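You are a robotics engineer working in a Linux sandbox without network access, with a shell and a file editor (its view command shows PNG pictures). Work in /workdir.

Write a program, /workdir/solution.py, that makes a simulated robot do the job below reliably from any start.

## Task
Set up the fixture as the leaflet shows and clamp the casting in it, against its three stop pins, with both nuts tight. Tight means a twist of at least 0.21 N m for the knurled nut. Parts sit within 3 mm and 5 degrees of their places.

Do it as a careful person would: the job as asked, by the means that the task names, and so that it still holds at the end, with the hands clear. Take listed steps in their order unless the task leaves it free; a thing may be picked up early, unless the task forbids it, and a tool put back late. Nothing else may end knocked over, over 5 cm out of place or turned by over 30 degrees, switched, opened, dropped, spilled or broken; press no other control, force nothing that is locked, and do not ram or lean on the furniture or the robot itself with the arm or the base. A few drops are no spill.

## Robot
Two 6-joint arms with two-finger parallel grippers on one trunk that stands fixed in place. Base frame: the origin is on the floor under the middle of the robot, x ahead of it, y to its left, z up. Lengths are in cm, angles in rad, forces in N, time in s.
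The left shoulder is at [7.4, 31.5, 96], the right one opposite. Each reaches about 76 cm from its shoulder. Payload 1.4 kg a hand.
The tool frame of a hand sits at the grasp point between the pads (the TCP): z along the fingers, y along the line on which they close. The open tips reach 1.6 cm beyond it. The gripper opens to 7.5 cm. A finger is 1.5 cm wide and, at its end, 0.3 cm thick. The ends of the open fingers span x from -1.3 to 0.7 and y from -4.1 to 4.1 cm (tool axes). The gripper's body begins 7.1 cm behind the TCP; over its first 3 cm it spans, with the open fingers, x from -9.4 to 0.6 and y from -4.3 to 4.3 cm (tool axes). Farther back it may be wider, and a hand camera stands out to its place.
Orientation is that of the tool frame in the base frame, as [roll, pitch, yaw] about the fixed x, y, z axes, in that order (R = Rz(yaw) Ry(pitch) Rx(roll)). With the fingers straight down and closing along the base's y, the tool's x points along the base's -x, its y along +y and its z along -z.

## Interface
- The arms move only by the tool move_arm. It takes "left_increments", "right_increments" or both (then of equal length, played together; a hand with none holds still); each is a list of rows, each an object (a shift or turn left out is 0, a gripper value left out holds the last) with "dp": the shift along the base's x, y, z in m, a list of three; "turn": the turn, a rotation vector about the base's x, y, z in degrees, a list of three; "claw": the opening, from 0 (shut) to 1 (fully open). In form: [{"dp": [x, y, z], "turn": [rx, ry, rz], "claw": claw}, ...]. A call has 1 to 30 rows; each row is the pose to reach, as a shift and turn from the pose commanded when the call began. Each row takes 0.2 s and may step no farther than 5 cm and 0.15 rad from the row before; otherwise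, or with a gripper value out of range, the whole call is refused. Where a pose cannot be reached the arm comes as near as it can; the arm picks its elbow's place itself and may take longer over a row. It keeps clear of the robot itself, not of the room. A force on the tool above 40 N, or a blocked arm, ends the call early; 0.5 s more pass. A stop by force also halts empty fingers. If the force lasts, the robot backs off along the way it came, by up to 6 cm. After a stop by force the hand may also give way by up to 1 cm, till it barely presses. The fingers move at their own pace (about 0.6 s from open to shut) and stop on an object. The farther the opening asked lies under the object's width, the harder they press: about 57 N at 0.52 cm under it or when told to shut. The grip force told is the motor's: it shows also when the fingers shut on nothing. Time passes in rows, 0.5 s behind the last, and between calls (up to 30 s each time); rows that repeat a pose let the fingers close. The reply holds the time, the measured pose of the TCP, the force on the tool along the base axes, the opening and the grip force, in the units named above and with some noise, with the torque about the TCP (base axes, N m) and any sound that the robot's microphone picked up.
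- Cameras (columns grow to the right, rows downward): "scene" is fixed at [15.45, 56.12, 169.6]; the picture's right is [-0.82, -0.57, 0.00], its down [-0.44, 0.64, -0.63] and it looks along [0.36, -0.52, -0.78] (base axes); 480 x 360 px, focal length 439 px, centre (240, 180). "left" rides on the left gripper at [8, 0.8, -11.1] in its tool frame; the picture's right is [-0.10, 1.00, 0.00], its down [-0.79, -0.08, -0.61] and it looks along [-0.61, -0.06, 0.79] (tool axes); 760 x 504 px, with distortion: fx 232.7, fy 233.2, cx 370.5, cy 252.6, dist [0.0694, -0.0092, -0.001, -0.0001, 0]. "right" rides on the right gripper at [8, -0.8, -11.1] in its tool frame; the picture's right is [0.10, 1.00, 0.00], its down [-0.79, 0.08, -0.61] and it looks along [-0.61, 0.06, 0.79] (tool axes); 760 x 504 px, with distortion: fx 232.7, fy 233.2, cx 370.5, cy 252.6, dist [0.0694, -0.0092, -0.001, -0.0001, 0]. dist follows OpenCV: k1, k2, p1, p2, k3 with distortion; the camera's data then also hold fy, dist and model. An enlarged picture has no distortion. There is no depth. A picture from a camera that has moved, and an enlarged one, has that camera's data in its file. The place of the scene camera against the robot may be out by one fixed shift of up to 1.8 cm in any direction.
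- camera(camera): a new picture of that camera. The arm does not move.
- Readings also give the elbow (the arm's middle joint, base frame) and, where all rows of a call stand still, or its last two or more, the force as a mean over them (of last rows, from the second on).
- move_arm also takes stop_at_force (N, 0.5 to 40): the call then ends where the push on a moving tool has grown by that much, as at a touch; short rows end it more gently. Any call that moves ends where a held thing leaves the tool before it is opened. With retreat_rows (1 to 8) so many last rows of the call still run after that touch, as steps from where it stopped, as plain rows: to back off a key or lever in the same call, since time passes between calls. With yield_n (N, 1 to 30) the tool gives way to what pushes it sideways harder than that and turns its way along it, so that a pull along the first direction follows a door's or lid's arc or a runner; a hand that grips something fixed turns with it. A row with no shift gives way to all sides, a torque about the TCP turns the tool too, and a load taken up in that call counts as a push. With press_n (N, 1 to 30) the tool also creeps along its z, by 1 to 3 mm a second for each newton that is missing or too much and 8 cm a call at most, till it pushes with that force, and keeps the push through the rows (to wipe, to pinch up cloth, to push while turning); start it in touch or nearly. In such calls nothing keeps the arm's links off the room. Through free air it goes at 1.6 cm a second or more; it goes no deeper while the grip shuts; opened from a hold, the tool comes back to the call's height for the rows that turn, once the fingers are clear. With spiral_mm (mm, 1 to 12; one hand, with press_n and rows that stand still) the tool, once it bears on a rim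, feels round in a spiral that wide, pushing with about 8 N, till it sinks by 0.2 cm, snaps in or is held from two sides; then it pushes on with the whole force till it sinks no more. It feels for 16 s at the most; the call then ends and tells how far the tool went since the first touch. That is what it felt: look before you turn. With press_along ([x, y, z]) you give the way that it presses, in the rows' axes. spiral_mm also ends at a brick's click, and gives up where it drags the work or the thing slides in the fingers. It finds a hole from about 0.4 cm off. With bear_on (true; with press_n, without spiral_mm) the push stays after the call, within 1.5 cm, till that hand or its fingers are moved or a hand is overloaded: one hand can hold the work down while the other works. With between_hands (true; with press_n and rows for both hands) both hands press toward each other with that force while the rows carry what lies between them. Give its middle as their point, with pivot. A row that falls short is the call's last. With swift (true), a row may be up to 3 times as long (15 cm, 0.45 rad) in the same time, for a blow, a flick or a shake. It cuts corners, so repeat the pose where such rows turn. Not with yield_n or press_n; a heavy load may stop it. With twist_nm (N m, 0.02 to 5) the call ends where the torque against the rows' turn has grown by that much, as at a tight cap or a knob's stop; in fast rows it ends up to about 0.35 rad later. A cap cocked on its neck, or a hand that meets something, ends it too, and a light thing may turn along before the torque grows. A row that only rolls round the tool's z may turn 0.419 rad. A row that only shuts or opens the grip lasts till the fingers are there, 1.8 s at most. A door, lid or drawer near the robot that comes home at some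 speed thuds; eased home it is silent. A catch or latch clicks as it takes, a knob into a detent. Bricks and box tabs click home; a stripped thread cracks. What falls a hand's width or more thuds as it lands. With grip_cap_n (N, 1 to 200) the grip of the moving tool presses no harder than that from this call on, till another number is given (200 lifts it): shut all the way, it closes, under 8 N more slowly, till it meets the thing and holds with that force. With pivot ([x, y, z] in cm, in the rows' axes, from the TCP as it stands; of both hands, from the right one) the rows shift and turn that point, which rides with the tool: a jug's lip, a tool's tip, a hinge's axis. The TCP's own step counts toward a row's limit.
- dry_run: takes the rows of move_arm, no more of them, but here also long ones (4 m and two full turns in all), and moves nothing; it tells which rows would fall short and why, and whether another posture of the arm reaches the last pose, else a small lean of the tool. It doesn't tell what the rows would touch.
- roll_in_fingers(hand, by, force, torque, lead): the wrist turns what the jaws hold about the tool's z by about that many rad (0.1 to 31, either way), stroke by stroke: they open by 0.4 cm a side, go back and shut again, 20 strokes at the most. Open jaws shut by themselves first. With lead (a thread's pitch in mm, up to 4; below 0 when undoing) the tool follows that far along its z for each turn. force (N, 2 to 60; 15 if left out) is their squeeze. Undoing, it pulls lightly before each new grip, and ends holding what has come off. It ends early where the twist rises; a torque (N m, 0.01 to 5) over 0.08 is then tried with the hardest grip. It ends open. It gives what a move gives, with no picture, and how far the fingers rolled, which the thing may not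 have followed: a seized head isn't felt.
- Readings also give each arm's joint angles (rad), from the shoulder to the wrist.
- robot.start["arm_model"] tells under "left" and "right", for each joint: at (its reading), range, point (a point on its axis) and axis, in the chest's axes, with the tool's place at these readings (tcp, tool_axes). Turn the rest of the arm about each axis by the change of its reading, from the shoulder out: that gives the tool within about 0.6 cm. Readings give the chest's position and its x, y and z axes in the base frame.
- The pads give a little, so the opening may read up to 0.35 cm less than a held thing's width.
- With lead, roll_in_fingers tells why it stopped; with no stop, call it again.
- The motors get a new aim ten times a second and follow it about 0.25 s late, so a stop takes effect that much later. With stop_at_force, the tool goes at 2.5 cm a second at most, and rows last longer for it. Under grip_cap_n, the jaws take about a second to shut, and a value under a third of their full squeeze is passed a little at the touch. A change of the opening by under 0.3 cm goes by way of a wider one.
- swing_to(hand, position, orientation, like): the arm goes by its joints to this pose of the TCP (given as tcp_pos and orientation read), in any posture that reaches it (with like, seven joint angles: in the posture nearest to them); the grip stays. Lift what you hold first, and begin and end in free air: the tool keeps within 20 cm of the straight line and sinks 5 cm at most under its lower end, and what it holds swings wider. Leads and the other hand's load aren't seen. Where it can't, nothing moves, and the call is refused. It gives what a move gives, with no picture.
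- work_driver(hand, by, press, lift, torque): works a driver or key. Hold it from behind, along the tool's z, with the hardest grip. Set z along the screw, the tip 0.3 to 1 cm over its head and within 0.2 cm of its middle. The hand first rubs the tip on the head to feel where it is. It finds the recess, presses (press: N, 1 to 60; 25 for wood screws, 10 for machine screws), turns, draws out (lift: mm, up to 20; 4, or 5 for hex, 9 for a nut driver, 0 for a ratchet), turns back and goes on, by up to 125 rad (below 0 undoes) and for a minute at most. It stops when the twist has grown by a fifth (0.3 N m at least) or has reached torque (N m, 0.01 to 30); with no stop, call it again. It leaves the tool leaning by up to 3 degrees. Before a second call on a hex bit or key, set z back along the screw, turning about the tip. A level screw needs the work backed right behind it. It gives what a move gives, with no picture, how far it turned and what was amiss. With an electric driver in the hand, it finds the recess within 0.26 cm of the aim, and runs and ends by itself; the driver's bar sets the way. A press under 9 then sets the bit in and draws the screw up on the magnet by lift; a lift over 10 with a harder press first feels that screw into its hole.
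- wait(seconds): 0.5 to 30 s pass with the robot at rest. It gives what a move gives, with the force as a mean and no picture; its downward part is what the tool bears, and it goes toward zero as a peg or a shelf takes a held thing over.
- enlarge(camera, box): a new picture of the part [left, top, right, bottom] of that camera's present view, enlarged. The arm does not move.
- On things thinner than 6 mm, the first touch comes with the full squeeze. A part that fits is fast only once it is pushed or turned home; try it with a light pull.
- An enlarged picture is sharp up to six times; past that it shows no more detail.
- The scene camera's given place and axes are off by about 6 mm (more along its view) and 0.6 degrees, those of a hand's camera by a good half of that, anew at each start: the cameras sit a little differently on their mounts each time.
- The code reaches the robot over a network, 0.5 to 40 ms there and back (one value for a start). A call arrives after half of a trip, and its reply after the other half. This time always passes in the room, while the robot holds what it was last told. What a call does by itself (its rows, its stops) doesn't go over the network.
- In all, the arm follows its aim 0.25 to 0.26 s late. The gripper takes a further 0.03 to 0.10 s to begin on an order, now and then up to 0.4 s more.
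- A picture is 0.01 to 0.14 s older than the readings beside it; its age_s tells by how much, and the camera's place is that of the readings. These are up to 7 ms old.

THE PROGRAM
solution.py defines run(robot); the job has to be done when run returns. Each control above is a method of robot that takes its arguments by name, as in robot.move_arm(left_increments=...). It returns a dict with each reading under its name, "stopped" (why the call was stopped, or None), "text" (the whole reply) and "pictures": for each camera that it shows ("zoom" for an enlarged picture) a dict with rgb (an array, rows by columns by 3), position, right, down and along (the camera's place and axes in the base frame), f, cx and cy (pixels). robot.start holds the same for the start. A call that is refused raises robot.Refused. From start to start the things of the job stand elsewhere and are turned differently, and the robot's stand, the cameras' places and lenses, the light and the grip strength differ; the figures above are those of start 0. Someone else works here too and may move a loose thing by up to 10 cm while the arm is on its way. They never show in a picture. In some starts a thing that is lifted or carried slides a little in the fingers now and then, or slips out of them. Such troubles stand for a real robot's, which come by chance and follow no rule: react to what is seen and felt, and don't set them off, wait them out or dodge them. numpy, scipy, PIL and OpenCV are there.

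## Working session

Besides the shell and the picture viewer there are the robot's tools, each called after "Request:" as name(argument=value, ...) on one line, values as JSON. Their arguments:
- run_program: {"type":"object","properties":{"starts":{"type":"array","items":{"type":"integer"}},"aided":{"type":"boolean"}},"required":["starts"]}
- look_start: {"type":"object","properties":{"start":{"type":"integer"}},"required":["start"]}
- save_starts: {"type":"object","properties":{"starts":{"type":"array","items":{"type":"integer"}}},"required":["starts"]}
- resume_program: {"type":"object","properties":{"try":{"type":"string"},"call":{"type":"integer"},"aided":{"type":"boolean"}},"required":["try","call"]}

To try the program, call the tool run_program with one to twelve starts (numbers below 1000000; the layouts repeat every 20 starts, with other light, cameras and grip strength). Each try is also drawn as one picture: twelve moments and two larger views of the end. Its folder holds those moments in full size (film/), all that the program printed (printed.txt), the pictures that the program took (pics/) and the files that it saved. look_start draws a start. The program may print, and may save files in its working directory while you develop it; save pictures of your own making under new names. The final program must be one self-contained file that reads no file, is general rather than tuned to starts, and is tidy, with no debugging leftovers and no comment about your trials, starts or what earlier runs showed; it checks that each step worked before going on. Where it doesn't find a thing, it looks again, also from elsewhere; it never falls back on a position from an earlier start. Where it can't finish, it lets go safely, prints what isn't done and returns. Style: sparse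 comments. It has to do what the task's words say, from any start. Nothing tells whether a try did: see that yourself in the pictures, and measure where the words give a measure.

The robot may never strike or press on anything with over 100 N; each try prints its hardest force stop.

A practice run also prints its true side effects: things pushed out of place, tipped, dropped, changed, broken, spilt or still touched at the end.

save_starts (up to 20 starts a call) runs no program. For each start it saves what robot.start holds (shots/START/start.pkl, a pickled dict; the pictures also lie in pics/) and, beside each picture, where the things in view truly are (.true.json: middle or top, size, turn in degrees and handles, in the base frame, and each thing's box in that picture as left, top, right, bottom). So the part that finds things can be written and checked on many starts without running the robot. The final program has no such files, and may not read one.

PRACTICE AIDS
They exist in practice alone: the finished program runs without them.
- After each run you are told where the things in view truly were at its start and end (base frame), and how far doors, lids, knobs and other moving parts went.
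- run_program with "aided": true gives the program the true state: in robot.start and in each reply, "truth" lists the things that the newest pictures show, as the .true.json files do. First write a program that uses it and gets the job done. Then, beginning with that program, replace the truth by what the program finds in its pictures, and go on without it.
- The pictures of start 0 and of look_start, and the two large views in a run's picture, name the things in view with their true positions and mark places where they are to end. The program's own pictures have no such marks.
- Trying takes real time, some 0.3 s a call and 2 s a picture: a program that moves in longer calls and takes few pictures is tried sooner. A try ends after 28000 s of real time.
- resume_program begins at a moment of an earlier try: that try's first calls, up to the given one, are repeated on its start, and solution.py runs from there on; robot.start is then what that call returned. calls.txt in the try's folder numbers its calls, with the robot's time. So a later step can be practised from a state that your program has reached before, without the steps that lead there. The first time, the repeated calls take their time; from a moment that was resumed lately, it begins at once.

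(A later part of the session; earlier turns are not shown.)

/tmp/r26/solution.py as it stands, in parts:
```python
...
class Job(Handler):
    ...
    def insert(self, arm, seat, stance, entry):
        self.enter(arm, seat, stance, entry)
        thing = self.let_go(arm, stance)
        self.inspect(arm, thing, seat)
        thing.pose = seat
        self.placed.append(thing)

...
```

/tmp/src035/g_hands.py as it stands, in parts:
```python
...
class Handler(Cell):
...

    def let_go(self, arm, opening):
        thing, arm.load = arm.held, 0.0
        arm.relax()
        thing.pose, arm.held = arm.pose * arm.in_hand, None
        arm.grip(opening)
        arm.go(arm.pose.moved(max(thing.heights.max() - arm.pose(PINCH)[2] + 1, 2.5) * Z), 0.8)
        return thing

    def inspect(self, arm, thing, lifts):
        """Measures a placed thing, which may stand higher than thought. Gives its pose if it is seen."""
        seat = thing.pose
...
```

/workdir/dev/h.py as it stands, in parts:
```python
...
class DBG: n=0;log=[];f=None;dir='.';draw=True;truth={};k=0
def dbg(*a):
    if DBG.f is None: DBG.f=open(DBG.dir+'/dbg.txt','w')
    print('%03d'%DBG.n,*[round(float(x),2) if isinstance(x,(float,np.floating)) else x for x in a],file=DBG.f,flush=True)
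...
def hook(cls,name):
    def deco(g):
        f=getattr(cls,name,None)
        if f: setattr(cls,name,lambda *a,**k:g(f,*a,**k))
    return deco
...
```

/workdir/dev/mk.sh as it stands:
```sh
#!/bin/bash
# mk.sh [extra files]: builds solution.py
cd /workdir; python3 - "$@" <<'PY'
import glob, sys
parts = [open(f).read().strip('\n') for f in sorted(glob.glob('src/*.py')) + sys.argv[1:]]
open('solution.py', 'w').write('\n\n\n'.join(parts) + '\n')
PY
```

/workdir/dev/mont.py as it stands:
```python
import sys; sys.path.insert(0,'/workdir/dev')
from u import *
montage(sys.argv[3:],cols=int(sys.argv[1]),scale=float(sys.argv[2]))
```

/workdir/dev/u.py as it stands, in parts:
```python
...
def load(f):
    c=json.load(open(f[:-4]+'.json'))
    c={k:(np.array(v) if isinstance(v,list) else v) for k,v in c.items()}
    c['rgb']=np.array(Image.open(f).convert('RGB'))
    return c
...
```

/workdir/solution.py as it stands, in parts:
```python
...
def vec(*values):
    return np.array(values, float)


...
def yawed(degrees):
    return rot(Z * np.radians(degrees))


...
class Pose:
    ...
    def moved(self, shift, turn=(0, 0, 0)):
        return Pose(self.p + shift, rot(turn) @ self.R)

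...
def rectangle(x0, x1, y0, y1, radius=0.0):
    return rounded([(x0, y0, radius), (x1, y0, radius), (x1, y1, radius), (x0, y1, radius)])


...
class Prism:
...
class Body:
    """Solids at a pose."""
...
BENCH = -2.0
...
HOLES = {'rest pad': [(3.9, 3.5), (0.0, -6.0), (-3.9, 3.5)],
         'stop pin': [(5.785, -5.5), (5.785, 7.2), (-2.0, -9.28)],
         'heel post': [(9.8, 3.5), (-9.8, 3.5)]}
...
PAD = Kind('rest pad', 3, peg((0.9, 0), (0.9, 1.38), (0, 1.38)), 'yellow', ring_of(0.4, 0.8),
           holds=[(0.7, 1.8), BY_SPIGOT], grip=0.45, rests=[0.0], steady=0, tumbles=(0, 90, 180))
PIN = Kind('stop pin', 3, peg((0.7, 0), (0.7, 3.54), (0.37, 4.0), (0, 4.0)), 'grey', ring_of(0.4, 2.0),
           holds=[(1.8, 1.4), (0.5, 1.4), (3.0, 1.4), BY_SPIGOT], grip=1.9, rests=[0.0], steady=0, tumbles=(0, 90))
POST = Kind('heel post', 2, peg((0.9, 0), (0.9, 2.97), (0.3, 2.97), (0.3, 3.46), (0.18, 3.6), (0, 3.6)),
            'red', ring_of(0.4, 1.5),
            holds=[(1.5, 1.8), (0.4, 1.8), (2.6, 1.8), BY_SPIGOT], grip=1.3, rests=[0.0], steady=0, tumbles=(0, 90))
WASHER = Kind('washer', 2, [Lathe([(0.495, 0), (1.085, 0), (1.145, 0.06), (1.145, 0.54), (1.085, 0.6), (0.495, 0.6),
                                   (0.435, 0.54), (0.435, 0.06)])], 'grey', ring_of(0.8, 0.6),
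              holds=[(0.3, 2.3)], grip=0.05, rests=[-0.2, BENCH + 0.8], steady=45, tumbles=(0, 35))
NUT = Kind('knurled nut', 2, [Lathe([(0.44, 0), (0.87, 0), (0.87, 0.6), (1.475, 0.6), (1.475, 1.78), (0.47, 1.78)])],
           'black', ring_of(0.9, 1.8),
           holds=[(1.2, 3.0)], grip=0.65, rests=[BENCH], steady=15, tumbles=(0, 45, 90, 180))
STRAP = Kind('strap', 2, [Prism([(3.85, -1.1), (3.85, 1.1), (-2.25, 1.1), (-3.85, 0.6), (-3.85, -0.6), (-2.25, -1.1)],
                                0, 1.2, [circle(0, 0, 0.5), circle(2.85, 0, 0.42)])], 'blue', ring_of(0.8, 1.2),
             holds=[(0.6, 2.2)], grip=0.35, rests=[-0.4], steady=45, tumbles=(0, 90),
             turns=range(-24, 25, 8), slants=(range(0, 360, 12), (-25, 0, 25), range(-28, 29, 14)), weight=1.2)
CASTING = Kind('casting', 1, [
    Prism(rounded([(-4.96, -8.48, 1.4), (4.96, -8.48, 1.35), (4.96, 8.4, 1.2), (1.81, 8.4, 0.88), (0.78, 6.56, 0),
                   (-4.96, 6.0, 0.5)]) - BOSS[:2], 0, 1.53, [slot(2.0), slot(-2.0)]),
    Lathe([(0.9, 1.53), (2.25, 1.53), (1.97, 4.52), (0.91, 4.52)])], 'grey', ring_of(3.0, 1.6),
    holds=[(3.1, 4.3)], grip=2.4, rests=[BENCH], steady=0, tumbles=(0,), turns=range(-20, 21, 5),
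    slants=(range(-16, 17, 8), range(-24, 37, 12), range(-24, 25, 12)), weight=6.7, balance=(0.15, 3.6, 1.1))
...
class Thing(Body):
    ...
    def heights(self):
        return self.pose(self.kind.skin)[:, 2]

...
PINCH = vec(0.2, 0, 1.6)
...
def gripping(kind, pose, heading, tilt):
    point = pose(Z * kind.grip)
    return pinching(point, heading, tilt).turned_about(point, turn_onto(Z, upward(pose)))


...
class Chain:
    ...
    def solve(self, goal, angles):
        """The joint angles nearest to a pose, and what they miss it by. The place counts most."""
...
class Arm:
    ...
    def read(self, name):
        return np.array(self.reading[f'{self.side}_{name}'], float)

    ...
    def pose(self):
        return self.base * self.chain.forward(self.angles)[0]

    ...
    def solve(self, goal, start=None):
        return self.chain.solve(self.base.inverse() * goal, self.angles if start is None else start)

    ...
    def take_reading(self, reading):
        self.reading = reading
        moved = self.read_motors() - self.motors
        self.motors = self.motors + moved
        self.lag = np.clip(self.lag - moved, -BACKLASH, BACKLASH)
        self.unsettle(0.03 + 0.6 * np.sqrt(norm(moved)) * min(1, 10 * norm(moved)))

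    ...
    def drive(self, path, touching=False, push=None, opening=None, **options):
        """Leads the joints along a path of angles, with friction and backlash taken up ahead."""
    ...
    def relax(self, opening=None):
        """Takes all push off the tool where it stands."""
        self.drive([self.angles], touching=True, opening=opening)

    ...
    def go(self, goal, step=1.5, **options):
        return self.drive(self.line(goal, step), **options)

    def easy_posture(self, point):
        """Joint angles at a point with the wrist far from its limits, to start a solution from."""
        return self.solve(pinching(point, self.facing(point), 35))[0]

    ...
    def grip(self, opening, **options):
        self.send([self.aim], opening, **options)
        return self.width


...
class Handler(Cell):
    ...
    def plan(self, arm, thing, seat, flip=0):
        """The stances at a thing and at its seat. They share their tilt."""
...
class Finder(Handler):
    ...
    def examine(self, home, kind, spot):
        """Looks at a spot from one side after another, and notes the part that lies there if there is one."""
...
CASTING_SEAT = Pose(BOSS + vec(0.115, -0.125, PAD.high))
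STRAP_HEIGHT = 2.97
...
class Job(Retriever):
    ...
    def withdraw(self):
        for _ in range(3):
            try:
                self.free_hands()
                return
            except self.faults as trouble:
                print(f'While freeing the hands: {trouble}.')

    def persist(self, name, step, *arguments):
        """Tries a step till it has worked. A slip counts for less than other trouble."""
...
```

View /tmp/m.png

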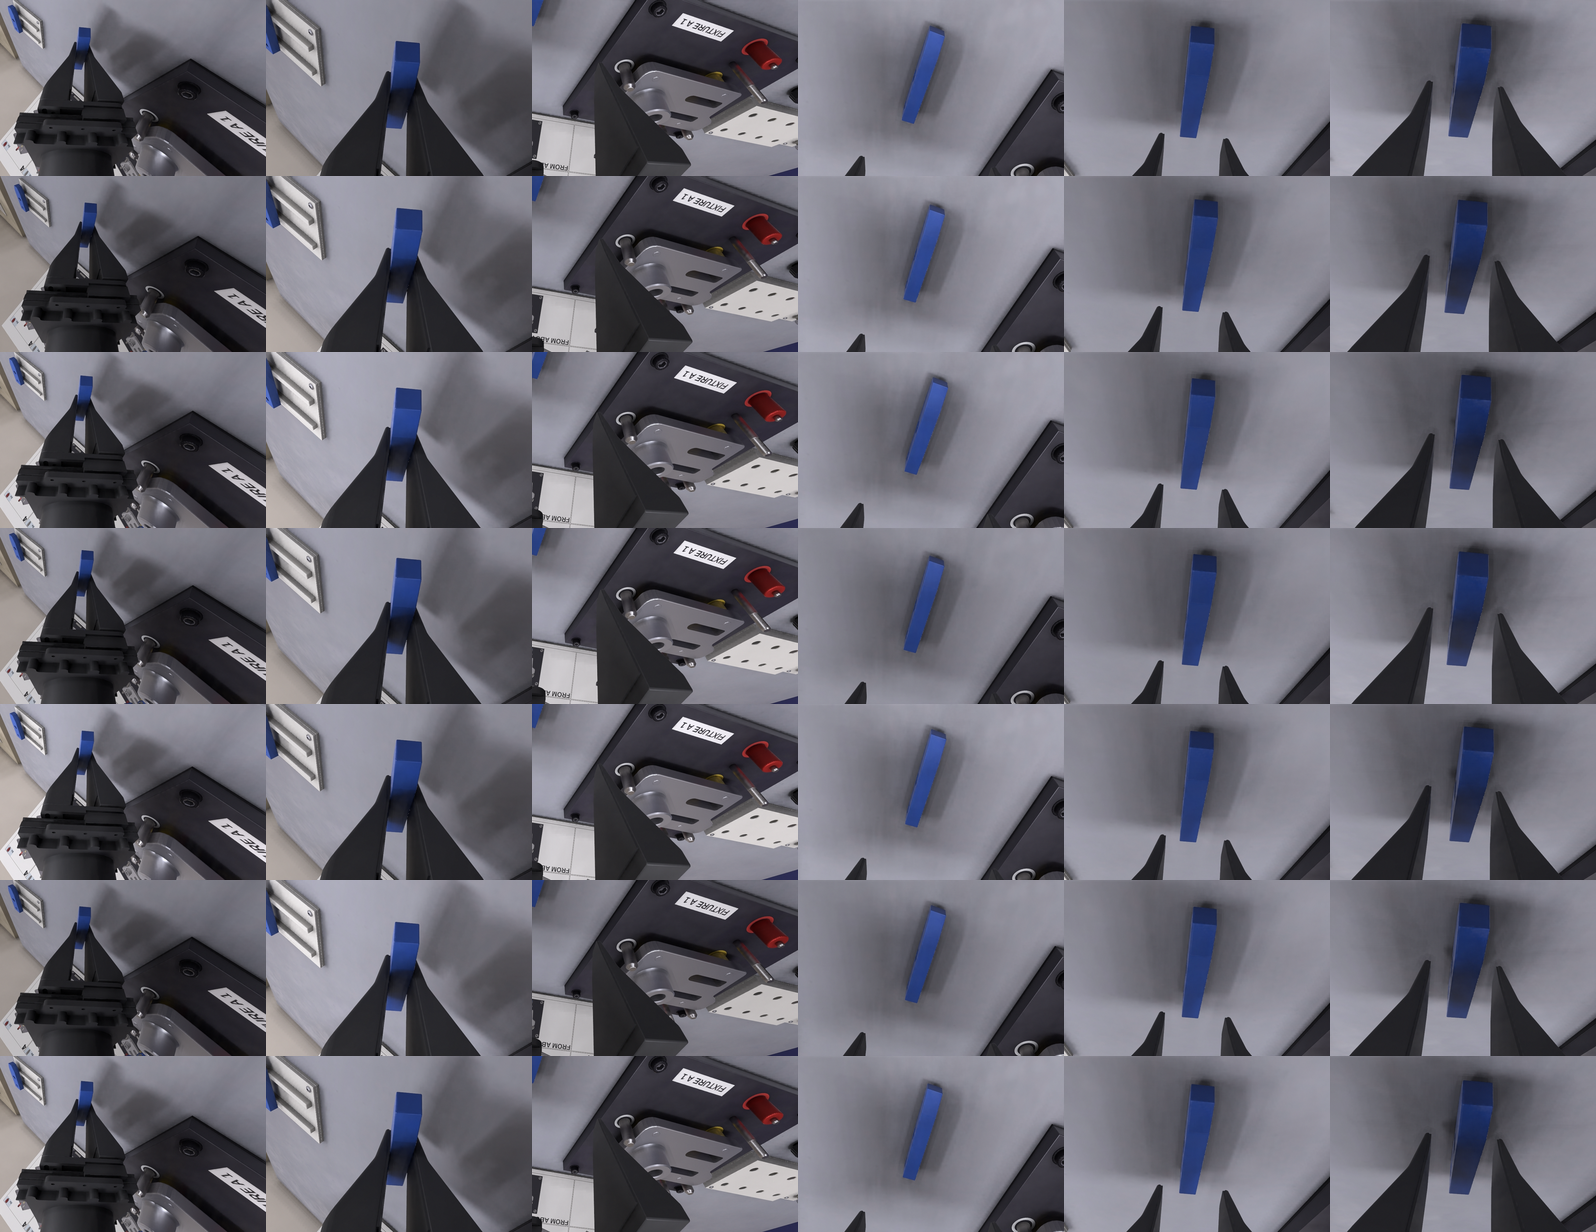

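```bash
cd /workdir; for d in runs/0[23]*; do if [ -s $d/printed.txt ]; then echo "$d: $(grep -v '^[0-9][0-9][0-9]' $d/printed.txt | head -8 | tr '\n' '|' | cut -c1-330)"; fi; done; cat dev/x13.py | head -70
```

```text
runs/027_start8: rest pad 1: the rest pad has slipped in the fingers.|rest pad 2: the rest pad has slipped in the fingers.|rest pad 2: no rest pad can be taken.|rest pad 2: no rest pad can be taken.|rest pad 2: no rest pad can be taken.|Not done: rest pad 2, rest pad 3, stop pin 1, stop pin 2, stop pin 3, heel post 1, heel post 2, casting, far s
runs/028_start12: far strap: the strap has slipped in the fingers.|near strap: the strap has slipped in the fingers.|far washer: the washer has slipped in the fingers.|near washer: the washer has slipped in the fingers.|near washer: the washer lies where no hand can take it.|Traceback (most recent call last):|  File "<frozen runpy>", line 203, in
runs/028_start4: rest pad 1: the rest pad has slipped in the fingers.|rest pad 2: the rest pad has slipped in the fingers.|rest pad 3: the rest pad has slipped in the fingers.|stop pin 1: the stop pin has slipped in the fingers.|stop pin 2: the stop pin has slipped in the fingers.|stop pin 2: the stop pin lies where no hand can take it.|Tracebac
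runs/030_start2: The casting is clamped against its stop pins, and both nuts are tight.|
runs/030_start3: far knurled nut: row 2 steps farther than a row can; nothing moved.|While freeing the hands: row 1 steps farther than a row can; nothing moved.|While freeing the hands: row 1 steps farther than a row can; nothing moved.|While freeing the hands: row 1 steps farther than a row can; nothing moved.|far knurled nut: row 1 steps farth
runs/031_start1: rest pad 1: the rest pad has slipped in the fingers.|rest pad 1: the rest pad lies where no hand can take it.|rest pad 1: the rest pad lies where no hand can take it.|rest pad 1: the rest pad lies where no hand can take it.|Not done: rest pad 1, rest pad 2, rest pad 3, stop pin 1, stop pin 2, stop pin 3, heel post 1, heel post 2
runs/031_start3: far strap: the strap has slipped in the fingers.|near strap: the strap has slipped in the fingers.|far washer: the washer has slipped in the fingers.|near washer: the washer has slipped in the fingers.|far knurled nut: the knurled nut has slipped in the fingers.|near knurled nut: the knurled nut has slipped in the fingers.|The c
runs/032_start4: rest pad 1: the rest pad has slipped in the fingers.|rest pad 2: the rest pad has slipped in the fingers.|rest pad 2: the rest pad does not sit in its place.|rest pad 3: no rest pad is found.|rest pad 3: no rest pad is found.|rest pad 3: no rest pad is found.|stop pin 1: the stop pin has slipped in the fingers.|stop pin 2: the s
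runs/032_start6: rest pad 1: the rest pad has slipped in the fingers.|rest pad 2: the rest pad has slipped in the fingers.|rest pad 3: the rest pad has slipped in the fingers.|stop pin 1: the stop pin has slipped in the fingers.|stop pin 2: the stop pin has slipped in the fingers.|stop pin 3: the stop pin has slipped in the fingers.|Not done: he
runs/033_start7: casting: the casting has slipped in the fingers.|casting: no casting is found.|casting: no casting is found.|casting: no casting is found.|Not done: casting, far strap, near strap, far washer, near washer, far knurled nut, near knurled nut.|
runs/033_start8: casting: the casting has slipped in the fingers.|casting: no casting is found.|casting: no casting is found.|casting: no casting is found.|Not done: casting, far strap, near strap, far washer, near washer, far knurled nut, near knurled nut.|
runs/034_start10: casting: the casting has slipped in the fingers.|casting: no casting can be taken.|Not done: casting, far strap, near strap, far washer, near washer, far knurled nut, near knurled nut.|
runs/034_start11: casting: the casting has slipped in the fingers.|casting: the casting has slipped in the fingers.|far strap: the strap has slipped in the fingers.|near strap: the strap has slipped in the fingers.|Not done: far washer, near washer, far knurled nut, near knurled nut.|
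runs/035_start100: The casting is clamped against its stop pins, and both nuts are tight.|
runs/035_start105: The casting is clamped against its stop pins, and both nuts are tight.|
runs/035_start109: The casting is clamped against its stop pins, and both nuts are tight.|
runs/035_start113: The casting is clamped against its stop pins, and both nuts are tight.|
runs/036_start101: near knurled nut: the knurled nut has slipped in the fingers.|While freeing the hands: the knurled nut has slipped in the fingers.|The casting is clamped against its stop pins, and both nuts are tight.|
runs/036_start102: The casting is clamped against its stop pins, and both nuts are tight.|
runs/036_start103: far strap: the strap has slipped in the fingers.|far strap: no strap can be taken.|far strap: no strap can be taken.|far strap: the strap has slipped in the fingers.|Not done: far strap, near strap, far washer, near washer, far knurled nut, near knurled nut.|
runs/036_start104: far strap: the strap has slipped in the fingers.|The casting is clamped against its stop pins, and both nuts are tight.|
DBG.dropped=[];DBG.rng=None
@hook(Handler,'bring')
def _(f,c,arm,seat,stance,lift):
    key=(arm.held.kind.name,tuple(seat.p));odd=c.robot.start['left_tcp_pos'][0]>25
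    shares={CASTING:[.45,.7] if odd else [.6,.8],STRAP:[.6 if odd else .45]}.get(arm.held.kind,[])[DBG.dropped.count(key):]
    if shares:
        DBG.dropped.append(key)
        route=arm.route(c.carrying(arm,seat.moved(lift*Z),stance),CARRY)
        arm.drive(route[:int(len(route)*shares[0])+1])
        dbg('DROP',arm.held.kind.name,(arm.pose*arm.in_hand).p)
        arm.grip(arm.width+1);arm.grip(0)
    return f(c,arm,seat,stance,lift)
class Enough(BaseException): pass
@hook(Job,'persist')
def _(f,c,name,*a):
    if 'washer' in name: return False
    try: return f(c,name,*a)
    except Enough: return False
@hook(Finder,'examine')
def _(f,c,*a):
    if time.time()-DBG.t0>1900: raise Enough
    return f(c,*a)
```

Request:
save_starts(starts=[103])

```text
shots/103: start.pkl, pics/000_scene.true.json, pics/000_right.true.json, pics/000_left.true.json
```

```bash
cd /workdir; grep -n swing_to runs/036_start101/calls.txt runs/036_start104/calls.txt runs/036_start103/calls.txt; ls runs/036_start104/pics/*.png | sed 's/.*\///; s/_zoom.png//' | tr '\n' ' ' | tail -c 700; echo; ls runs/036_start101/pics/*.png | sed 's/.*\///; s/_zoom.png//' | tr '\n' ' ' | tail -c 500; sed -n 590,665p runs/036_start101/calls.txt | tr '\n' ';'
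```

```text
runs/036_start101/calls.txt:1:1 0.8 s swing_to
runs/036_start101/calls.txt:3:3 4.7 s swing_to
runs/036_start101/calls.txt:603:603 1124.5 s swing_to
runs/036_start101/calls.txt:624:624 1154.2 s swing_to
runs/036_start101/calls.txt:709:709 1433.2 s swing_to
runs/036_start104/calls.txt:1:1 0.8 s swing_to
runs/036_start104/calls.txt:3:3 6.1 s swing_to
runs/036_start104/calls.txt:575:575 1133.3 s swing_to
runs/036_start104/calls.txt:652:652 1401.6 s swing_to
runs/036_start103/calls.txt:1:1 0.8 s swing_to
runs/036_start103/calls.txt:3:3 6.2 s swing_to
runs/036_start103/calls.txt:342:342 553.4 s swing_to
19_left.png 022 024 025 028 029 030 031 034 036 044 046 053 058 062 063 064 067 069 075 078 088 093 097 098 099 103 112 114 125 129 132 133 134 136 139 145 148 153 157 162 165 166 167 170 172 178 181 187 191 194 195 196 198 200 208 210 212 217 221 224 225 226 229 231 236 238 247 251 255 256 257 259 261 267 269 278 282 285 286 287 289 291 297 300 303 309 311 315 318 319 320 323 325 334 335 344 346 354 355 356 357 358 360 361 365 367 372 374 391 395 398 399 400 402 405 416 417 426 428 434 436 438 444 448 451 452 453 455 457 462 464 466 473 477 479 480 481 483 485 490 493 501 505 507 508 509 511 513 520 522 529 545 547 560 573 586 599 625 631 632 633 635 637 643 645 649 651 664 677 690 696 705 
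239 241 253 263 267 271 272 273 275 277 283 285 292 296 299 300 301 303 305 310 313 320 324 326 327 328 331 333 339 341 344 347 350 354 356 357 358 361 364 370 371 380 382 387 389 396 405 409 412 413 414 418 420 427 428 438 440 445 447 452 456 459 460 461 463 465 471 473 475 485 489 491 492 493 496 498 506 508 515 517 521 529 531 537 544 548 550 551 552 554 556 563 565 569 573 575 588 601 614 627 637 653 659 660 661 663 665 681 682 683 684 685 687 688 690 692 697 699 705 707 720 733 742 748 762 590 1101.0 s move_arm;591 1101.9 s move_arm;592 1103.1 s move_arm;593 1109.7 s move_arm;594 1111.8 s move_arm;595 1112.8 s move_arm;596 1114.0 s move_arm;597 1115.2 s move_arm;598 1117.8 s move_arm;599 1117.9 s enlarge;600 1120.2 s move_arm;601 1121.7 s move_arm;602 1123.7 s move_arm;603 1124.5 s swing_to;604 1130.3 s move_arm;605 1130.4 s enlarge;606 1130.4 s enlarge;607 1130.5 s enlarge;608 1137.1 s move_arm;609 1137.1 s enlarge;610 1139.0 s move_arm;611 1139.0 s enlarge;612 1140.1 s move_arm;613 1141.1 s move_arm;614 1142.0 s move_arm;615 1143.0 s move_arm;616 1144.0 s move_arm;617 1144.9 s move_arm;618 1146.1 s move_arm;619 1147.7 s move_arm;620 1148.8 s move_arm;621 1149.9 s move_arm;622 1151.9 s move_arm;623 1153.5 s move_arm;624 1154.2 s swing_to;625 1159.5 s move_arm;626 1159.5 s enlarge;627 1161.5 s enlarge;628 1163.3 s enlarge;629 1163.4 s enlarge;630 1163.5 s enlarge;631 1168.6 s move_arm;632 1168.7 s enlarge;633 1169.6 s enlarge;634 1175.4 s move_arm;635 1175.5 s enlarge;636 1177.6 s move_arm;637 1177.6 s enlarge;638 1178.8 s move_arm;639 1180.4 s move_arm;640 1182.0 s move_arm;641 1185.6 s move_arm;642 1185.7 s enlarge;643 1188.7 s move_arm;644 1188.7 s enlarge;645 1190.9 s move_arm;646 1191.8 s move_arm;647 1193.0 s move_arm;648 1194.0 s move_arm;649 1194.9 s move_arm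;650 1195.0 s enlarge;651 1201.6 s move_arm;652 1201.6 s enlarge;653 1207.2 s move_arm;654 1213.1 s move_arm;655 1218.4 s move_arm;656 1224.5 s move_arm;657 1229.6 s move_arm;658 1235.6 s move_arm;659 1240.6 s move_arm;660 1246.9 s move_arm;661 1251.9 s move_arm;662 1258.0 s move_arm;663 1260.8 s move_arm;664 1260.9 s enlarge;665 1266.6 s move_arm;
```

```bash
cd /workdir; P=runs/036_start101/pics; Q=runs/036_start104/pics; python3 dev/mont.py 6 0.35 $(for n in 663 665 681 682 683 684 685 687 688 690 692 697; do echo $P/${n}_zoom.png; done) $(for n in 335 344 346 354 355 356 357 358 360 361 365 367 372 374 391 395 398 399; do echo $Q/${n}_zoom.png; done) && echo ok
```

```text
ok
```

View /tmp/m.png

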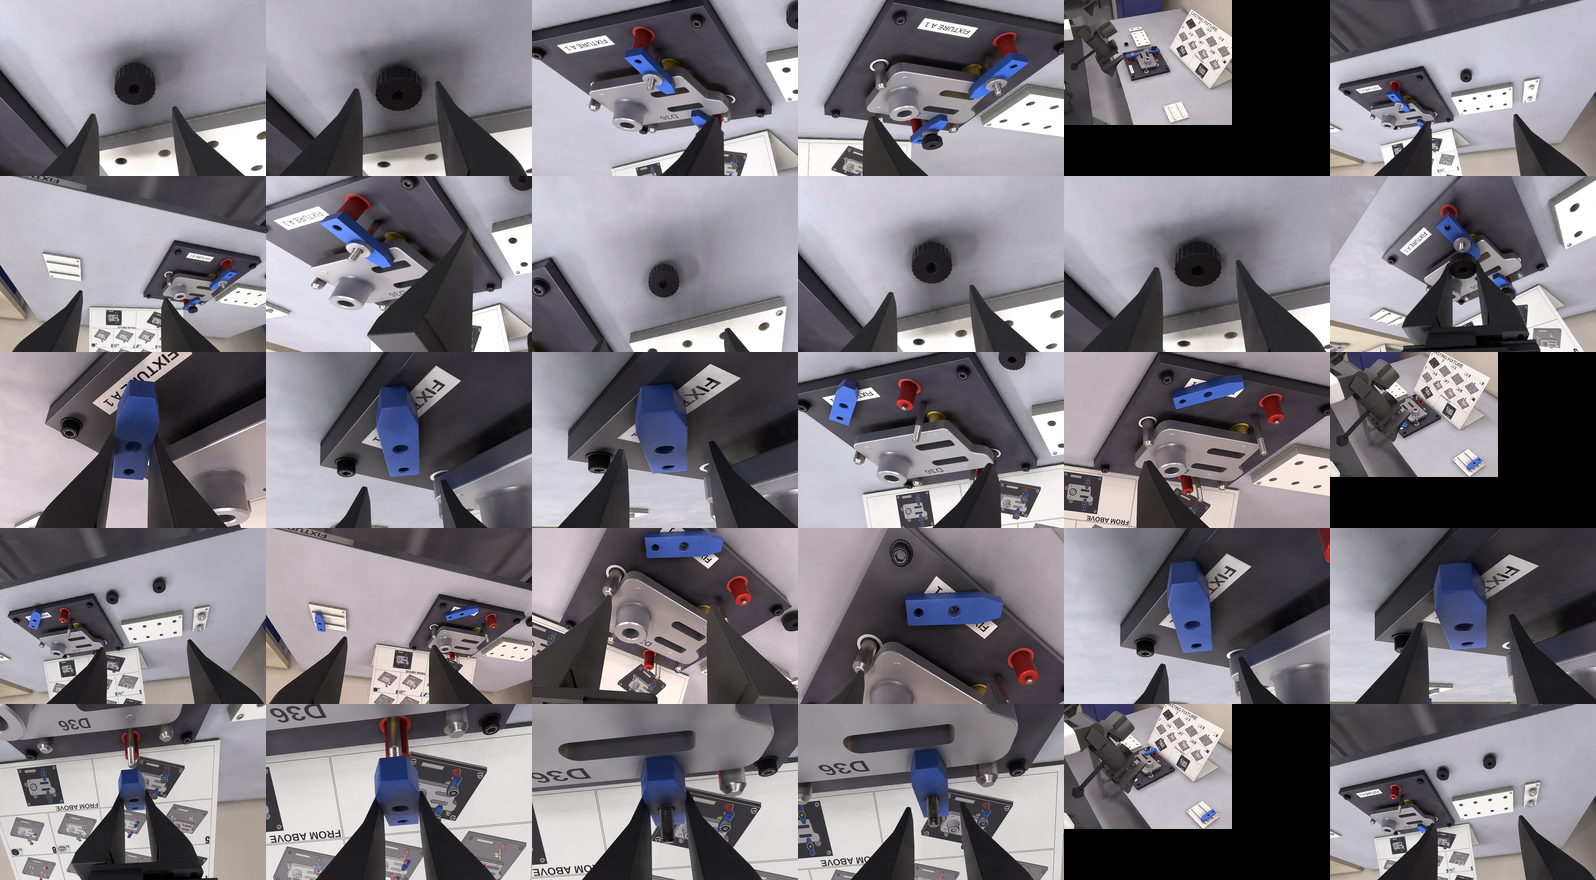

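```bash
cd /workdir; cat dev/sub.py; python3 - <<'EOF'
import sys; sys.path.insert(0,'dev')
p='src/g_hands.py'; s=open(p).read()
old="""    def let_go(self, arm, opening):
        thing, arm.load = arm.held, 0.0
        arm.relax()
        thing.pose, arm.held = arm.pose * arm.in_hand, None
        arm.grip(opening)
        arm.go(arm.pose.moved(max(thing.heights.max() - arm.pose(PINCH)[2] + 1, 2.5) * Z), 0.8)
        return thing
"""
new="""    def let_go(self, arm, opening):
        \"\"\"Opens the fingers and draws them up within their own plane, so that they take nothing along.\"\"\"
        thing, arm.load = arm.held, 0.0
        arm.relax()
        thing.pose, arm.held = arm.pose * arm.in_hand, None
        arm.grip(opening)
        up = Z - arm.pose.R[2, 1] * arm.pose.R[:, 1]
        arm.go(arm.pose.moved(max(thing.heights.max() - arm.pose(PINCH)[2] + 1, 2.5) * up / up[2]), 0.8)
        return thing
"""
assert old in s
open(p,'w').write(s.replace(old,new))
EOF
cat > dev/x14.py <<'EOF'
# resume test: fixture built up to the casting; drops straps early in the carry
START='/workdir/shots/103/start.pkl'
DROPS={STRAP:[5,8,3,6,10,4,7,9],WASHER:[],NUT:[]}
LIMIT=2300
class Enough(BaseException): pass
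DBG.k=0
@hook(Arm,'travel')
def _(f,arm,goal,height,*a,**k):
    who=sys._getframe(2).f_code.co_name
    if arm.held and DROPS.get(arm.held.kind) and who=='bring' or arm.held and DROPS.get(arm.held.kind) and who=='put_down' and sys._getframe(3).f_code.co_name=='set_strap' and len(DROPS[STRAP])%2:
        n=DROPS[arm.held.kind].pop(0)
        route=arm.route(goal,height)
        arm.drive(route[:n])
        dbg('DROP',arm.side,arm.held.kind.name,(arm.pose*arm.in_hand).p,arm.reading['t'],time.time()-DBG.t0)
        arm.grip(arm.width+.5);arm.grip(0)
    return f(arm,goal,height,*a,**k)
@hook(Finder,'examine')
def _(f,c,*a):
    if time.time()-DBG.t0>LIMIT: raise Enough
    return f(c,*a)
def _run(robot):
    now=dict(robot.r.start);robot.start=DBG.start=pickle.load(open(START,'rb'))
    c=Job(robot)
    for a in (c.left,c.right): a.take_reading(now);a.aim=a.motors.copy()
    for kind in (PAD,PIN,POST): c.placed+=[Thing(kind,Pose((x,y,0))) for x,y in HOLES[kind.name]]
    c.placed.append(Thing(CASTING,CASTING_SEAT))
    c.blocks.append(Body([Prism(rectangle(1.3-2.25,6.8+2.25,18.3-2.25,31.7+2.25),BENCH,0)],Pose()))
    steps=c.steps()
    try:
        for s in steps[:2]: c.persist(*s)
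        c.landmarks+=[t for t in c.placed if t.kind is not PAD]
        c.examine(c.right,STRAP,vec(-12,-5.5,0))
        for s in steps[11:]:
            if 'washer' in s[0]: break
            while not c.persist(*s) and time.time()-DBG.t0<LIMIT: pass
    except Enough: pass
    c.withdraw()
EOF
dev/mk.sh dev/h.py dev/x14.py; python3 -c "import ast;ast.parse(open('/workdir/solution.py').read())"; python3 - <<'EOF'
import pickle
s=pickle.load(open('/workdir/shots/103/start.pkl','rb'));print(list(s))
EOF
```

```text
def sub(p,a,b):
    p='/workdir/'+p;s=open(p).read();assert s.count(a)==1,(p,a,s.count(a));open(p,'w').write(s.replace(a,b))
def between(p,a,b,new):
    p='/workdir/'+p;s=open(p).read();i=s.index(a);j=s.index(b,i) if b else len(s);open(p,'w').write(s[:i]+new+s[j:])
['stopped', 'text', 't', 'left_tcp_pos', 'left_orientation', 'left_wrist_force', 'left_torque', 'left_gripper_width', 'left_finger_force', 'left_joint angles', 'left_elbow', 'right_tcp_pos', 'right_orientation', 'right_wrist_force', 'right_torque', 'right_gripper_width', 'right_finger_force', 'right_joint angles', 'right_elbow', 'chest position', 'chest axes', 'pictures', 'arm_model']
```

Request:
resume_program(try="036_start103", call=343)

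```text
start 103: the program ran to its end; ended at 1852 s after 276 calls; force stops 0; side effects: fx strap1 on the floor; picture: runs/038_start103/film.png
truly, at the start (base frame, cm): rest pad middle [53.3, 31.7, 76.0], turned -90.0 degrees; rest pad middle [53.3, 22.7, 76.0], turned -90.0 degrees; rest pad middle [58.7, 27.2, 76.0], turned -90.0 degrees; stop pin middle [58.7, 31.7, 77.3], turned -90.0 degrees; stop pin middle [58.8, 18.3, 77.3], turned -90.0 degrees; stop pin middle [53.3, 18.3, 77.3], turned -90.0 degrees; heel post middle [53.3, 27.2, 77.1], turned -90.0 degrees; heel post middle [58.7, 22.8, 77.1], turned -90.0 degrees; master casting middle [57.8, -24.9, 76.3], turned -92.0 degrees; strap clamp middle [56.6, -37.0, 76.2], turned -88.0 degrees; thick washer middle [53.4, 39.5, 76.1], turned -90.0 degrees; strap clamp middle [55.3, -43.9, 76.2], turned -90.0 degrees; thick washer middle [58.6, 39.5, 76.1], turned -90.0 degrees; knurled nut middle [40.5, 23.7, 74.9], turned -82.0 degrees; knurled nut middle [47.2, 21.6, 74.9], turned -97.0 degrees
truly, at the end (base frame, cm): rest pad middle [48.1, 3.5, 76.0], turned -103.0 degrees; stop pin middle [50.0, -9.4, 77.3], turned -147.0 degrees; stop pin middle [57.9, 7.2, 77.3], turned -84.0 degrees; stop pin middle [57.8, -5.5, 77.3], turned -96.0 degrees; heel post middle [61.8, 3.5, 77.1], turned -97.0 degrees; heel post middle [42.2, 3.5, 77.1], turned -102.0 degrees; master casting middle [52.1, -0.2, 79.7], turned -90.0 degrees; strap clamp middle [13.5, 15.3, 5.2], turned -157.0 degrees; thick washer middle [53.4, 39.5, 76.1], turned -90.0 degrees; strap clamp middle [42.7, -30.5, 0.6], turned 67.0 degrees; thick washer middle [58.6, 39.5, 76.1], turned -90.0 degrees;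 knurled nut middle [40.5, 23.7, 74.9], turned -82.0 degrees; knurled nut middle [47.2, 21.6, 74.9], turned -97.0 degrees
far strap: the strap has slipped in the fingers.
far strap: the strap has slipped in the fingers.
far strap: the strap has slipped in the fingers.
far strap: no strap is found.
```

```bash
cd /workdir; ls runs | tail -3; grep -E "STEP|WITHDRAW|HUNT|EXAMINE|MOVE|STOPPED|TEXT|INSPECT|DROP|PLAN|NOVEL" runs/038_start103/dbg.txt | cut -c1-260
```

```text
036_start103
036_start104
038_start103
000 STEP finding the parts on the right 557.9 442.43
009 STEP finding the parts on the left 570.8 464.66
026 EXAMINE strap [-12.00  -5.50   0.00] False 
026 STEP far strap 627.0 534.55
029 HUNT strap
034 NOVEL 23.75 [27, 28, 29]
049 EXAMINE strap [-17.33 -11.89  -0.99] True strap [-16.76 -11.44  -2.28] lean1 yaw-75
049 PLAN strap [-16.76 -11.44  -2.28] [ 6.90  3.50  2.97] h-75 t35 o4.2 m0.74 h0 t35 o3.4 m0.63 0.73
058 DROP left strap [-18.09 -11.25  10.80] 768.5 755.59
059 TEXT heard: thud
060 TEXT heard: thud
060 WITHDRAW the strap has slipped in the fingers 770.6 757.69
062 HUNT strap
067 NOVEL 22.75 [27, 28, 29] [-18.00 -11.75  -1.40] [-2.75 -5.00  3.51] [  0.00 -16.75  -1.40] [-4.00  2.75  3.51] [-17.00 -20.00  -1.40]
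072 EXAMINE strap [-18.00 -11.75  -1.40] False 
077 EXAMINE strap [-2.75 -5.00  3.51] False 
082 EXAMINE strap [  0.00 -16.75  -1.40] False 
087 EXAMINE strap [-4.00  2.75  3.51] False 
092 EXAMINE strap [-17.00 -20.00  -1.40] False 
131 PLAN strap [  3.35 -43.85  -0.42] [ 6.90  3.50  2.97] h0 t44 o3.4 m-80.33 h0 t44 o3.4 m0.29 1.25
131 PLAN strap [  3.35 -43.85  -0.42] [-9.00 -6.00  0.00] h0 t20 o4.2 m0.76 h-50 t20 o4.2 m0.55 0.91
144 DROP right strap [  2.57 -33.48  10.38] 1266.1 1584.9
145 TEXT heard: thud
146 WITHDRAW the strap has slipped in the fingers 1268.2 1588.02
149 HUNT strap
154 NOVEL 30.13 [27, 28, 29] [  2.25 -31.50  -1.40] [  3.36 -43.85   0.18] [  4.50 -42.00  -1.40] [-16.00 -14.00  -1.40] [-6.50  6.25  0.60] [-18.00  21.00  -1.40]
157 EXAMINE strap [  2.25 -31.50  -1.40] True strap [  2.46 -32.52  -2.22] lean1 yaw24
157 PLAN strap [  2.46 -32.52  -2.22] [ 6.90  3.50  2.97] h24 t44 o3.4 m-43.81 h0 t44 o3.4 m0.29 1.59
157 PLAN strap [  2.46 -32.52  -2.22] [-9.00 -6.00  0.00] h24 t14 o4.2 m0.72 h-50 t14 o3.4 m0.55 1.09
178 PLAN strap [-9.21 -5.81 -0.13] [ 6.90  3.50  2.97] h-50 t35 o4.2 m0.78 h0 t35 o3.4 m0.63 0.77
187 DROP left strap [-10.27  -5.57   8.36] 1360.0 1754.77
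188 TEXT heard: thud
189 TEXT heard: thud
189 WITHDRAW the strap has slipped in the fingers 1362.7 1757.83
192 HUNT strap
197 NOVEL 22.31 [27, 28, 29] [  4.50 -42.00  -1.40] [  3.36 -43.85   0.18] [-18.00 -13.75  -1.40] [-13.25  -1.50  -1.40] [ 0.50 -0.25  3.51] [-5.75  4.75  0.60]
202 EXAMINE strap [  4.50 -42.00  -1.40] False 
207 EXAMINE strap [  3.36 -43.85   0.18] False 
212 EXAMINE strap [-18.00 -13.75  -1.40] False 
217 EXAMINE strap [-13.25  -1.50  -1.40] False 
222 EXAMINE strap [ 0.50 -0.25  3.51] False 
227 EXAMINE strap [-5.75  4.75  0.60] False 
244 EXAMINE strap [ 23.38 -17.40  -0.99] False 
270 WITHDRAW no strap is found 1783.2 2617.5
271 HUNT strap
276 NOVEL 21.35 [27, 28, 29] [  4.50 -42.00  -1.40] [  3.36 -43.85   0.18] [-16.25 -14.00  -1.40] [ 7.00  1.75  0.60]
276 WITHDRAW None 1844.2 2649.9
```

View /workdir/runs/038_start103/film.png

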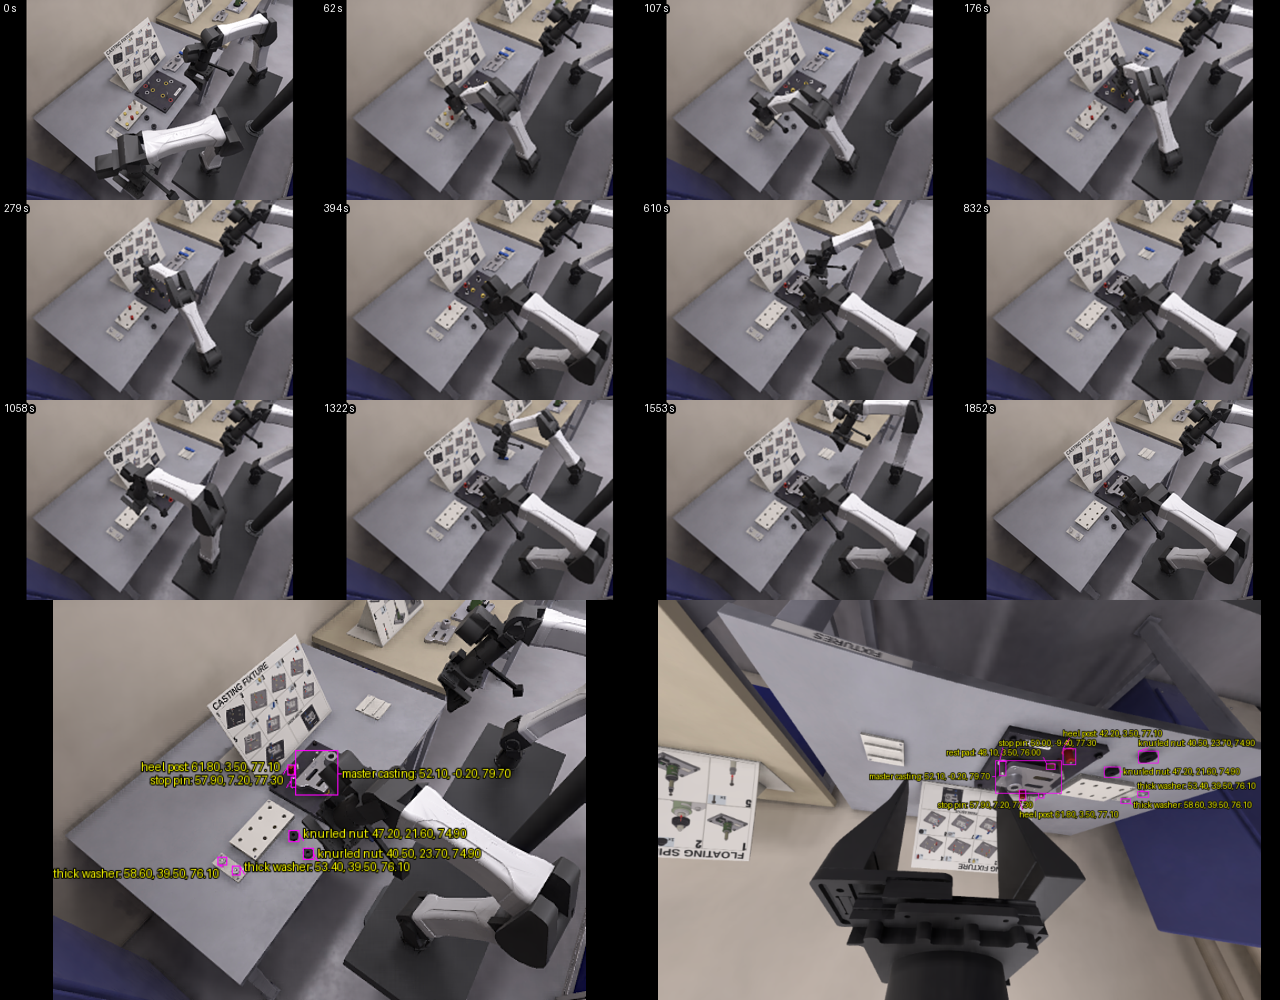

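```bash
cd /workdir; dev/mk.sh; cat > /tmp/st.py <<'EOF'
import pickle,sys,itertools
exec(open('/workdir/solution.py').read())
np.set_printoptions(precision=2,suppress=True)
class R:
    Refused=Exception
    start=pickle.load(open('/workdir/shots/103/start.pkl','rb'))
c=Job(R)
for a in (c.left,c.right): a.base=Pose((-52,0,-76))
for kind in (PAD,PIN,POST): c.placed+=[Thing(kind,Pose((x,y,0))) for x,y in HOLES[kind.name]]
c.placed.append(Thing(CASTING,CASTING_SEAT))
f=lambda p:' | '.join('h%.0f t%.0f o%.1f m%.2f'%(s.heading,s.tilt,s.opening,s.merit) for s in p)
spot=vec(*map(float,sys.argv[1:4]))
for (x,y),flip,yaws in (((6.9,3.5),0,(-40,-50,-60)),((-6.9,3.5),180,(105,115,125))):
    seat=Pose((x,y,STRAP_HEIGHT),yawed(flip))
    for yaw in yaws:
        st=Pose(spot,yawed(yaw))
        a=c.plan(c.right,Thing(STRAP,Pose((4,-43.5,-.4))),st)
        b=c.plan(c.left,Thing(STRAP,st),seat,flip)
        arm=c.left;el=arm.solve(gripping(STRAP,st,b[0].heading,b[0].tilt),arm.easy_posture(spot))[0][2]
        print(spot,yaw,'R:',f(a),'   L:',f(b),'elbow %.2f'%el)
EOF
for s in "-9 -6 0" "-8 -18 -2" "-9 -18.5 -2" "-7 -17.5 -2"; do (OMP_NUM_THREADS=1 python3 /tmp/st.py $s > "/tmp/st_$s.txt" 2>&1 &) ; done; sleep 45; cat /tmp/st_*.txt; nproc; grep -h "PLAN strap" runs/035_start10[05]/dbg.txt
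```

```text
[ -7.  -17.5  -2. ] -40 R: h0 t14 o4.2 m0.75 | h-40 t14 o4.2 m0.63    L: h-40 t35 o4.2 m0.77 | h0 t35 o3.4 m0.63 elbow 0.91
[ -7.  -17.5  -2. ] -50 R: h0 t14 o4.2 m0.75 | h-50 t14 o4.2 m0.60    L: h-50 t35 o4.2 m0.80 | h0 t35 o3.4 m0.63 elbow 0.93
[ -7.  -17.5  -2. ] -60 R: h0 t14 o4.2 m0.75 | h-60 t14 o4.2 m0.57    L: h-60 t35 o4.2 m0.77 | h0 t35 o3.4 m0.63 elbow 0.91
[ -7.  -17.5  -2. ] 105 R: h0 t14 o4.2 m0.75 | h105 t14 o4.2 m0.54    L: h-75 t38 o4.2 m0.73 | h0 t38 o4.2 m0.61 elbow 0.94
[ -7.  -17.5  -2. ] 115 R: h0 t14 o4.2 m0.75 | h115 t14 o4.2 m0.51    L: h-65 t35 o4.2 m0.75 | h0 t35 o4.2 m0.61 elbow 0.89
[ -7.  -17.5  -2. ] 125 R: h0 t14 o4.2 m0.75 | h125 t14 o4.2 m0.48    L: h-55 t35 o4.2 m0.79 | h0 t35 o4.2 m0.61 elbow 0.93
[ -8. -18.  -2.] -40 R: h0 t14 o4.2 m0.75 | h-40 t14 o4.2 m0.63    L: h-40 t35 o4.2 m0.77 | h0 t35 o3.4 m0.63 elbow 0.93
[ -8. -18.  -2.] -50 R: h0 t14 o4.2 m0.75 | h-50 t14 o4.2 m0.60    L: h-50 t35 o4.2 m0.80 | h0 t35 o3.4 m0.63 elbow 0.96
[ -8. -18.  -2.] -60 R: h0 t14 o4.2 m0.75 | h-60 t14 o4.2 m0.57    L: h-60 t35 o4.2 m0.77 | h0 t35 o3.4 m0.63 elbow 0.94
[ -8. -18.  -2.] 105 R: h0 t14 o4.2 m0.75 | h105 t14 o4.2 m0.54    L: h-75 t35 o4.2 m0.63 | h0 t35 o4.2 m0.61 elbow 0.85
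[ -8. -18.  -2.] 115 R: h0 t14 o4.2 m0.75 | h115 t14 o4.2 m0.51    L: h-65 t35 o4.2 m0.76 | h0 t35 o4.2 m0.61 elbow 0.92
[ -8. -18.  -2.] 125 R: h0 t14 o4.2 m0.75 | h125 t14 o4.2 m0.48    L: h-55 t35 o4.2 m0.79 | h0 t35 o4.2 m0.61 elbow 0.96
[ -9.  -18.5  -2. ] -40 R: h0 t14 o4.2 m0.75 | h-40 t14 o4.2 m0.63    L: h-40 t35 o4.2 m0.76 | h0 t35 o3.4 m0.63 elbow 0.95
[ -9.  -18.5  -2. ] -50 R: h0 t14 o4.2 m0.75 | h-50 t14 o4.2 m0.60    L: h-50 t35 o4.2 m0.79 | h0 t35 o3.4 m0.63 elbow 0.98
[ -9.  -18.5  -2. ] -60 R: h0 t14 o4.2 m0.75 | h-60 t14 o4.2 m0.57    L: h-60 t35 o4.2 m0.78 | h0 t35 o3.4 m0.63 elbow 0.97
[ -9.  -18.5  -2. ] 105 R: h0 t14 o4.2 m0.75 | h105 t14 o4.2 m0.54    L: h-75 t35 o4.2 m0.72 | h0 t35 o4.2 m0.61 elbow 0.89
[ -9.  -18.5  -2. ] 115 R: h0 t14 o4.2 m0.75 | h115 t14 o4.2 m0.51    L: h-65 t35 o4.2 m0.76 | h0 t35 o4.2 m0.61 elbow 0.95
[ -9.  -18.5  -2. ] 125 R: h0 t14 o4.2 m0.75 | h125 t14 o4.2 m0.48    L: h-55 t32 o4.2 m0.65 | h0 t32 o4.2 m0.61 elbow 0.83
[-9. -6.  0.] -40 R: h0 t17 o4.2 m0.75 | h-40 t17 o4.2 m0.58    L: h-40 t35 o4.2 m0.79 | h0 t35 o3.4 m0.63 elbow 1.67
[-9. -6.  0.] -50 R: h0 t14 o4.2 m0.75 | h-50 t14 o3.4 m0.55    L: h-50 t35 o4.2 m0.78 | h0 t35 o3.4 m0.63 elbow 1.67
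[-9. -6.  0.] -60 R: h0 t23 o4.2 m0.75 | h-60 t23 o4.2 m0.52    L: h-60 t35 o4.2 m0.75 | h0 t35 o3.4 m0.63 elbow 1.65
[-9. -6.  0.] 105 R: h0 t14 o4.2 m0.75 | h105 t14 o4.2 m0.58    L: h-75 t14 o4.2 m0.71 | h0 t14 o4.2 m0.61 elbow 0.93
[-9. -6.  0.] 115 R: h0 t14 o4.2 m0.75 | h115 t14 o4.2 m0.55    L: h-65 t17 o4.2 m0.65 | h0 t17 o4.2 m0.61 elbow 1.08
[-9. -6.  0.] 125 R: h0 t14 o4.2 m0.75 | h125 t14 o4.2 m0.52    L: h-55 t14 o4.2 m0.61 | h0 t14 o4.2 m0.61 elbow 0.96
2
333 PLAN strap [  4.18 -38.23  -0.41] [ 6.90  3.50  2.97] h-6 t44 o3.4 m-58.87 h0 t44 o3.4 m0.29 1.59
333 PLAN strap [  4.18 -38.23  -0.41] [-9.00 -6.00  0.00] h-6 t14 o4.2 m0.79 h-50 t14 o3.4 m0.55 1.29
349 PLAN strap [-9.33 -5.99 -0.13] [ 6.90  3.50  2.97] h-50 t38 o4.2 m0.78 h0 t38 o3.4 m0.63 1.13
378 PLAN strap [  3.58 -43.61  -0.44] [-6.90  3.50  2.97] h177 t8 o3.4 m-84.22 h0 t8 o4.2 m0.61 1.75
378 PLAN strap [  3.58 -43.61  -0.44] [-9.00 -6.00  0.00] h-3 t11 o4.2 m0.60 h110 t11 o4.2 m0.57 1.07
394 PLAN strap [-8.79 -6.17 -0.14] [-6.90  3.50  2.97] h-70 t20 o4.2 m0.70 h0 t20 o4.2 m0.61 1.03
354 PLAN strap [  3.59 -38.29  -0.42] [ 6.90  3.50  2.97] h4 t44 o3.4 m-56.25 h0 t44 o3.4 m0.29 2.08
354 PLAN strap [  3.59 -38.29  -0.42] [-9.00 -6.00  0.00] h4 t14 o4.2 m0.76 h-50 t14 o3.4 m0.55 1.28
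373 PLAN strap [-9.33 -5.91 -0.07] [ 6.90  3.50  2.97] h-50 t35 o4.2 m0.79 h0 t35 o3.4 m0.63 1.13
403 PLAN strap [  4.67 -42.80  -0.41] [-6.90  3.50  2.97] h-178 t8 o3.4 m-80.82 h0 t8 o4.2 m0.61 1.1
403 PLAN strap [  4.67 -42.80  -0.41] [-9.00 -6.00  0.00] h2 t14 o4.2 m0.53 h110 t14 o4.2 m0.57 0.81
420 PLAN strap [-8.86 -6.17 -0.04] [-6.90  3.50  2.97] h-70 t14 o3.4 m0.72 h0 t14 o4.2 m0.61 0.97
```

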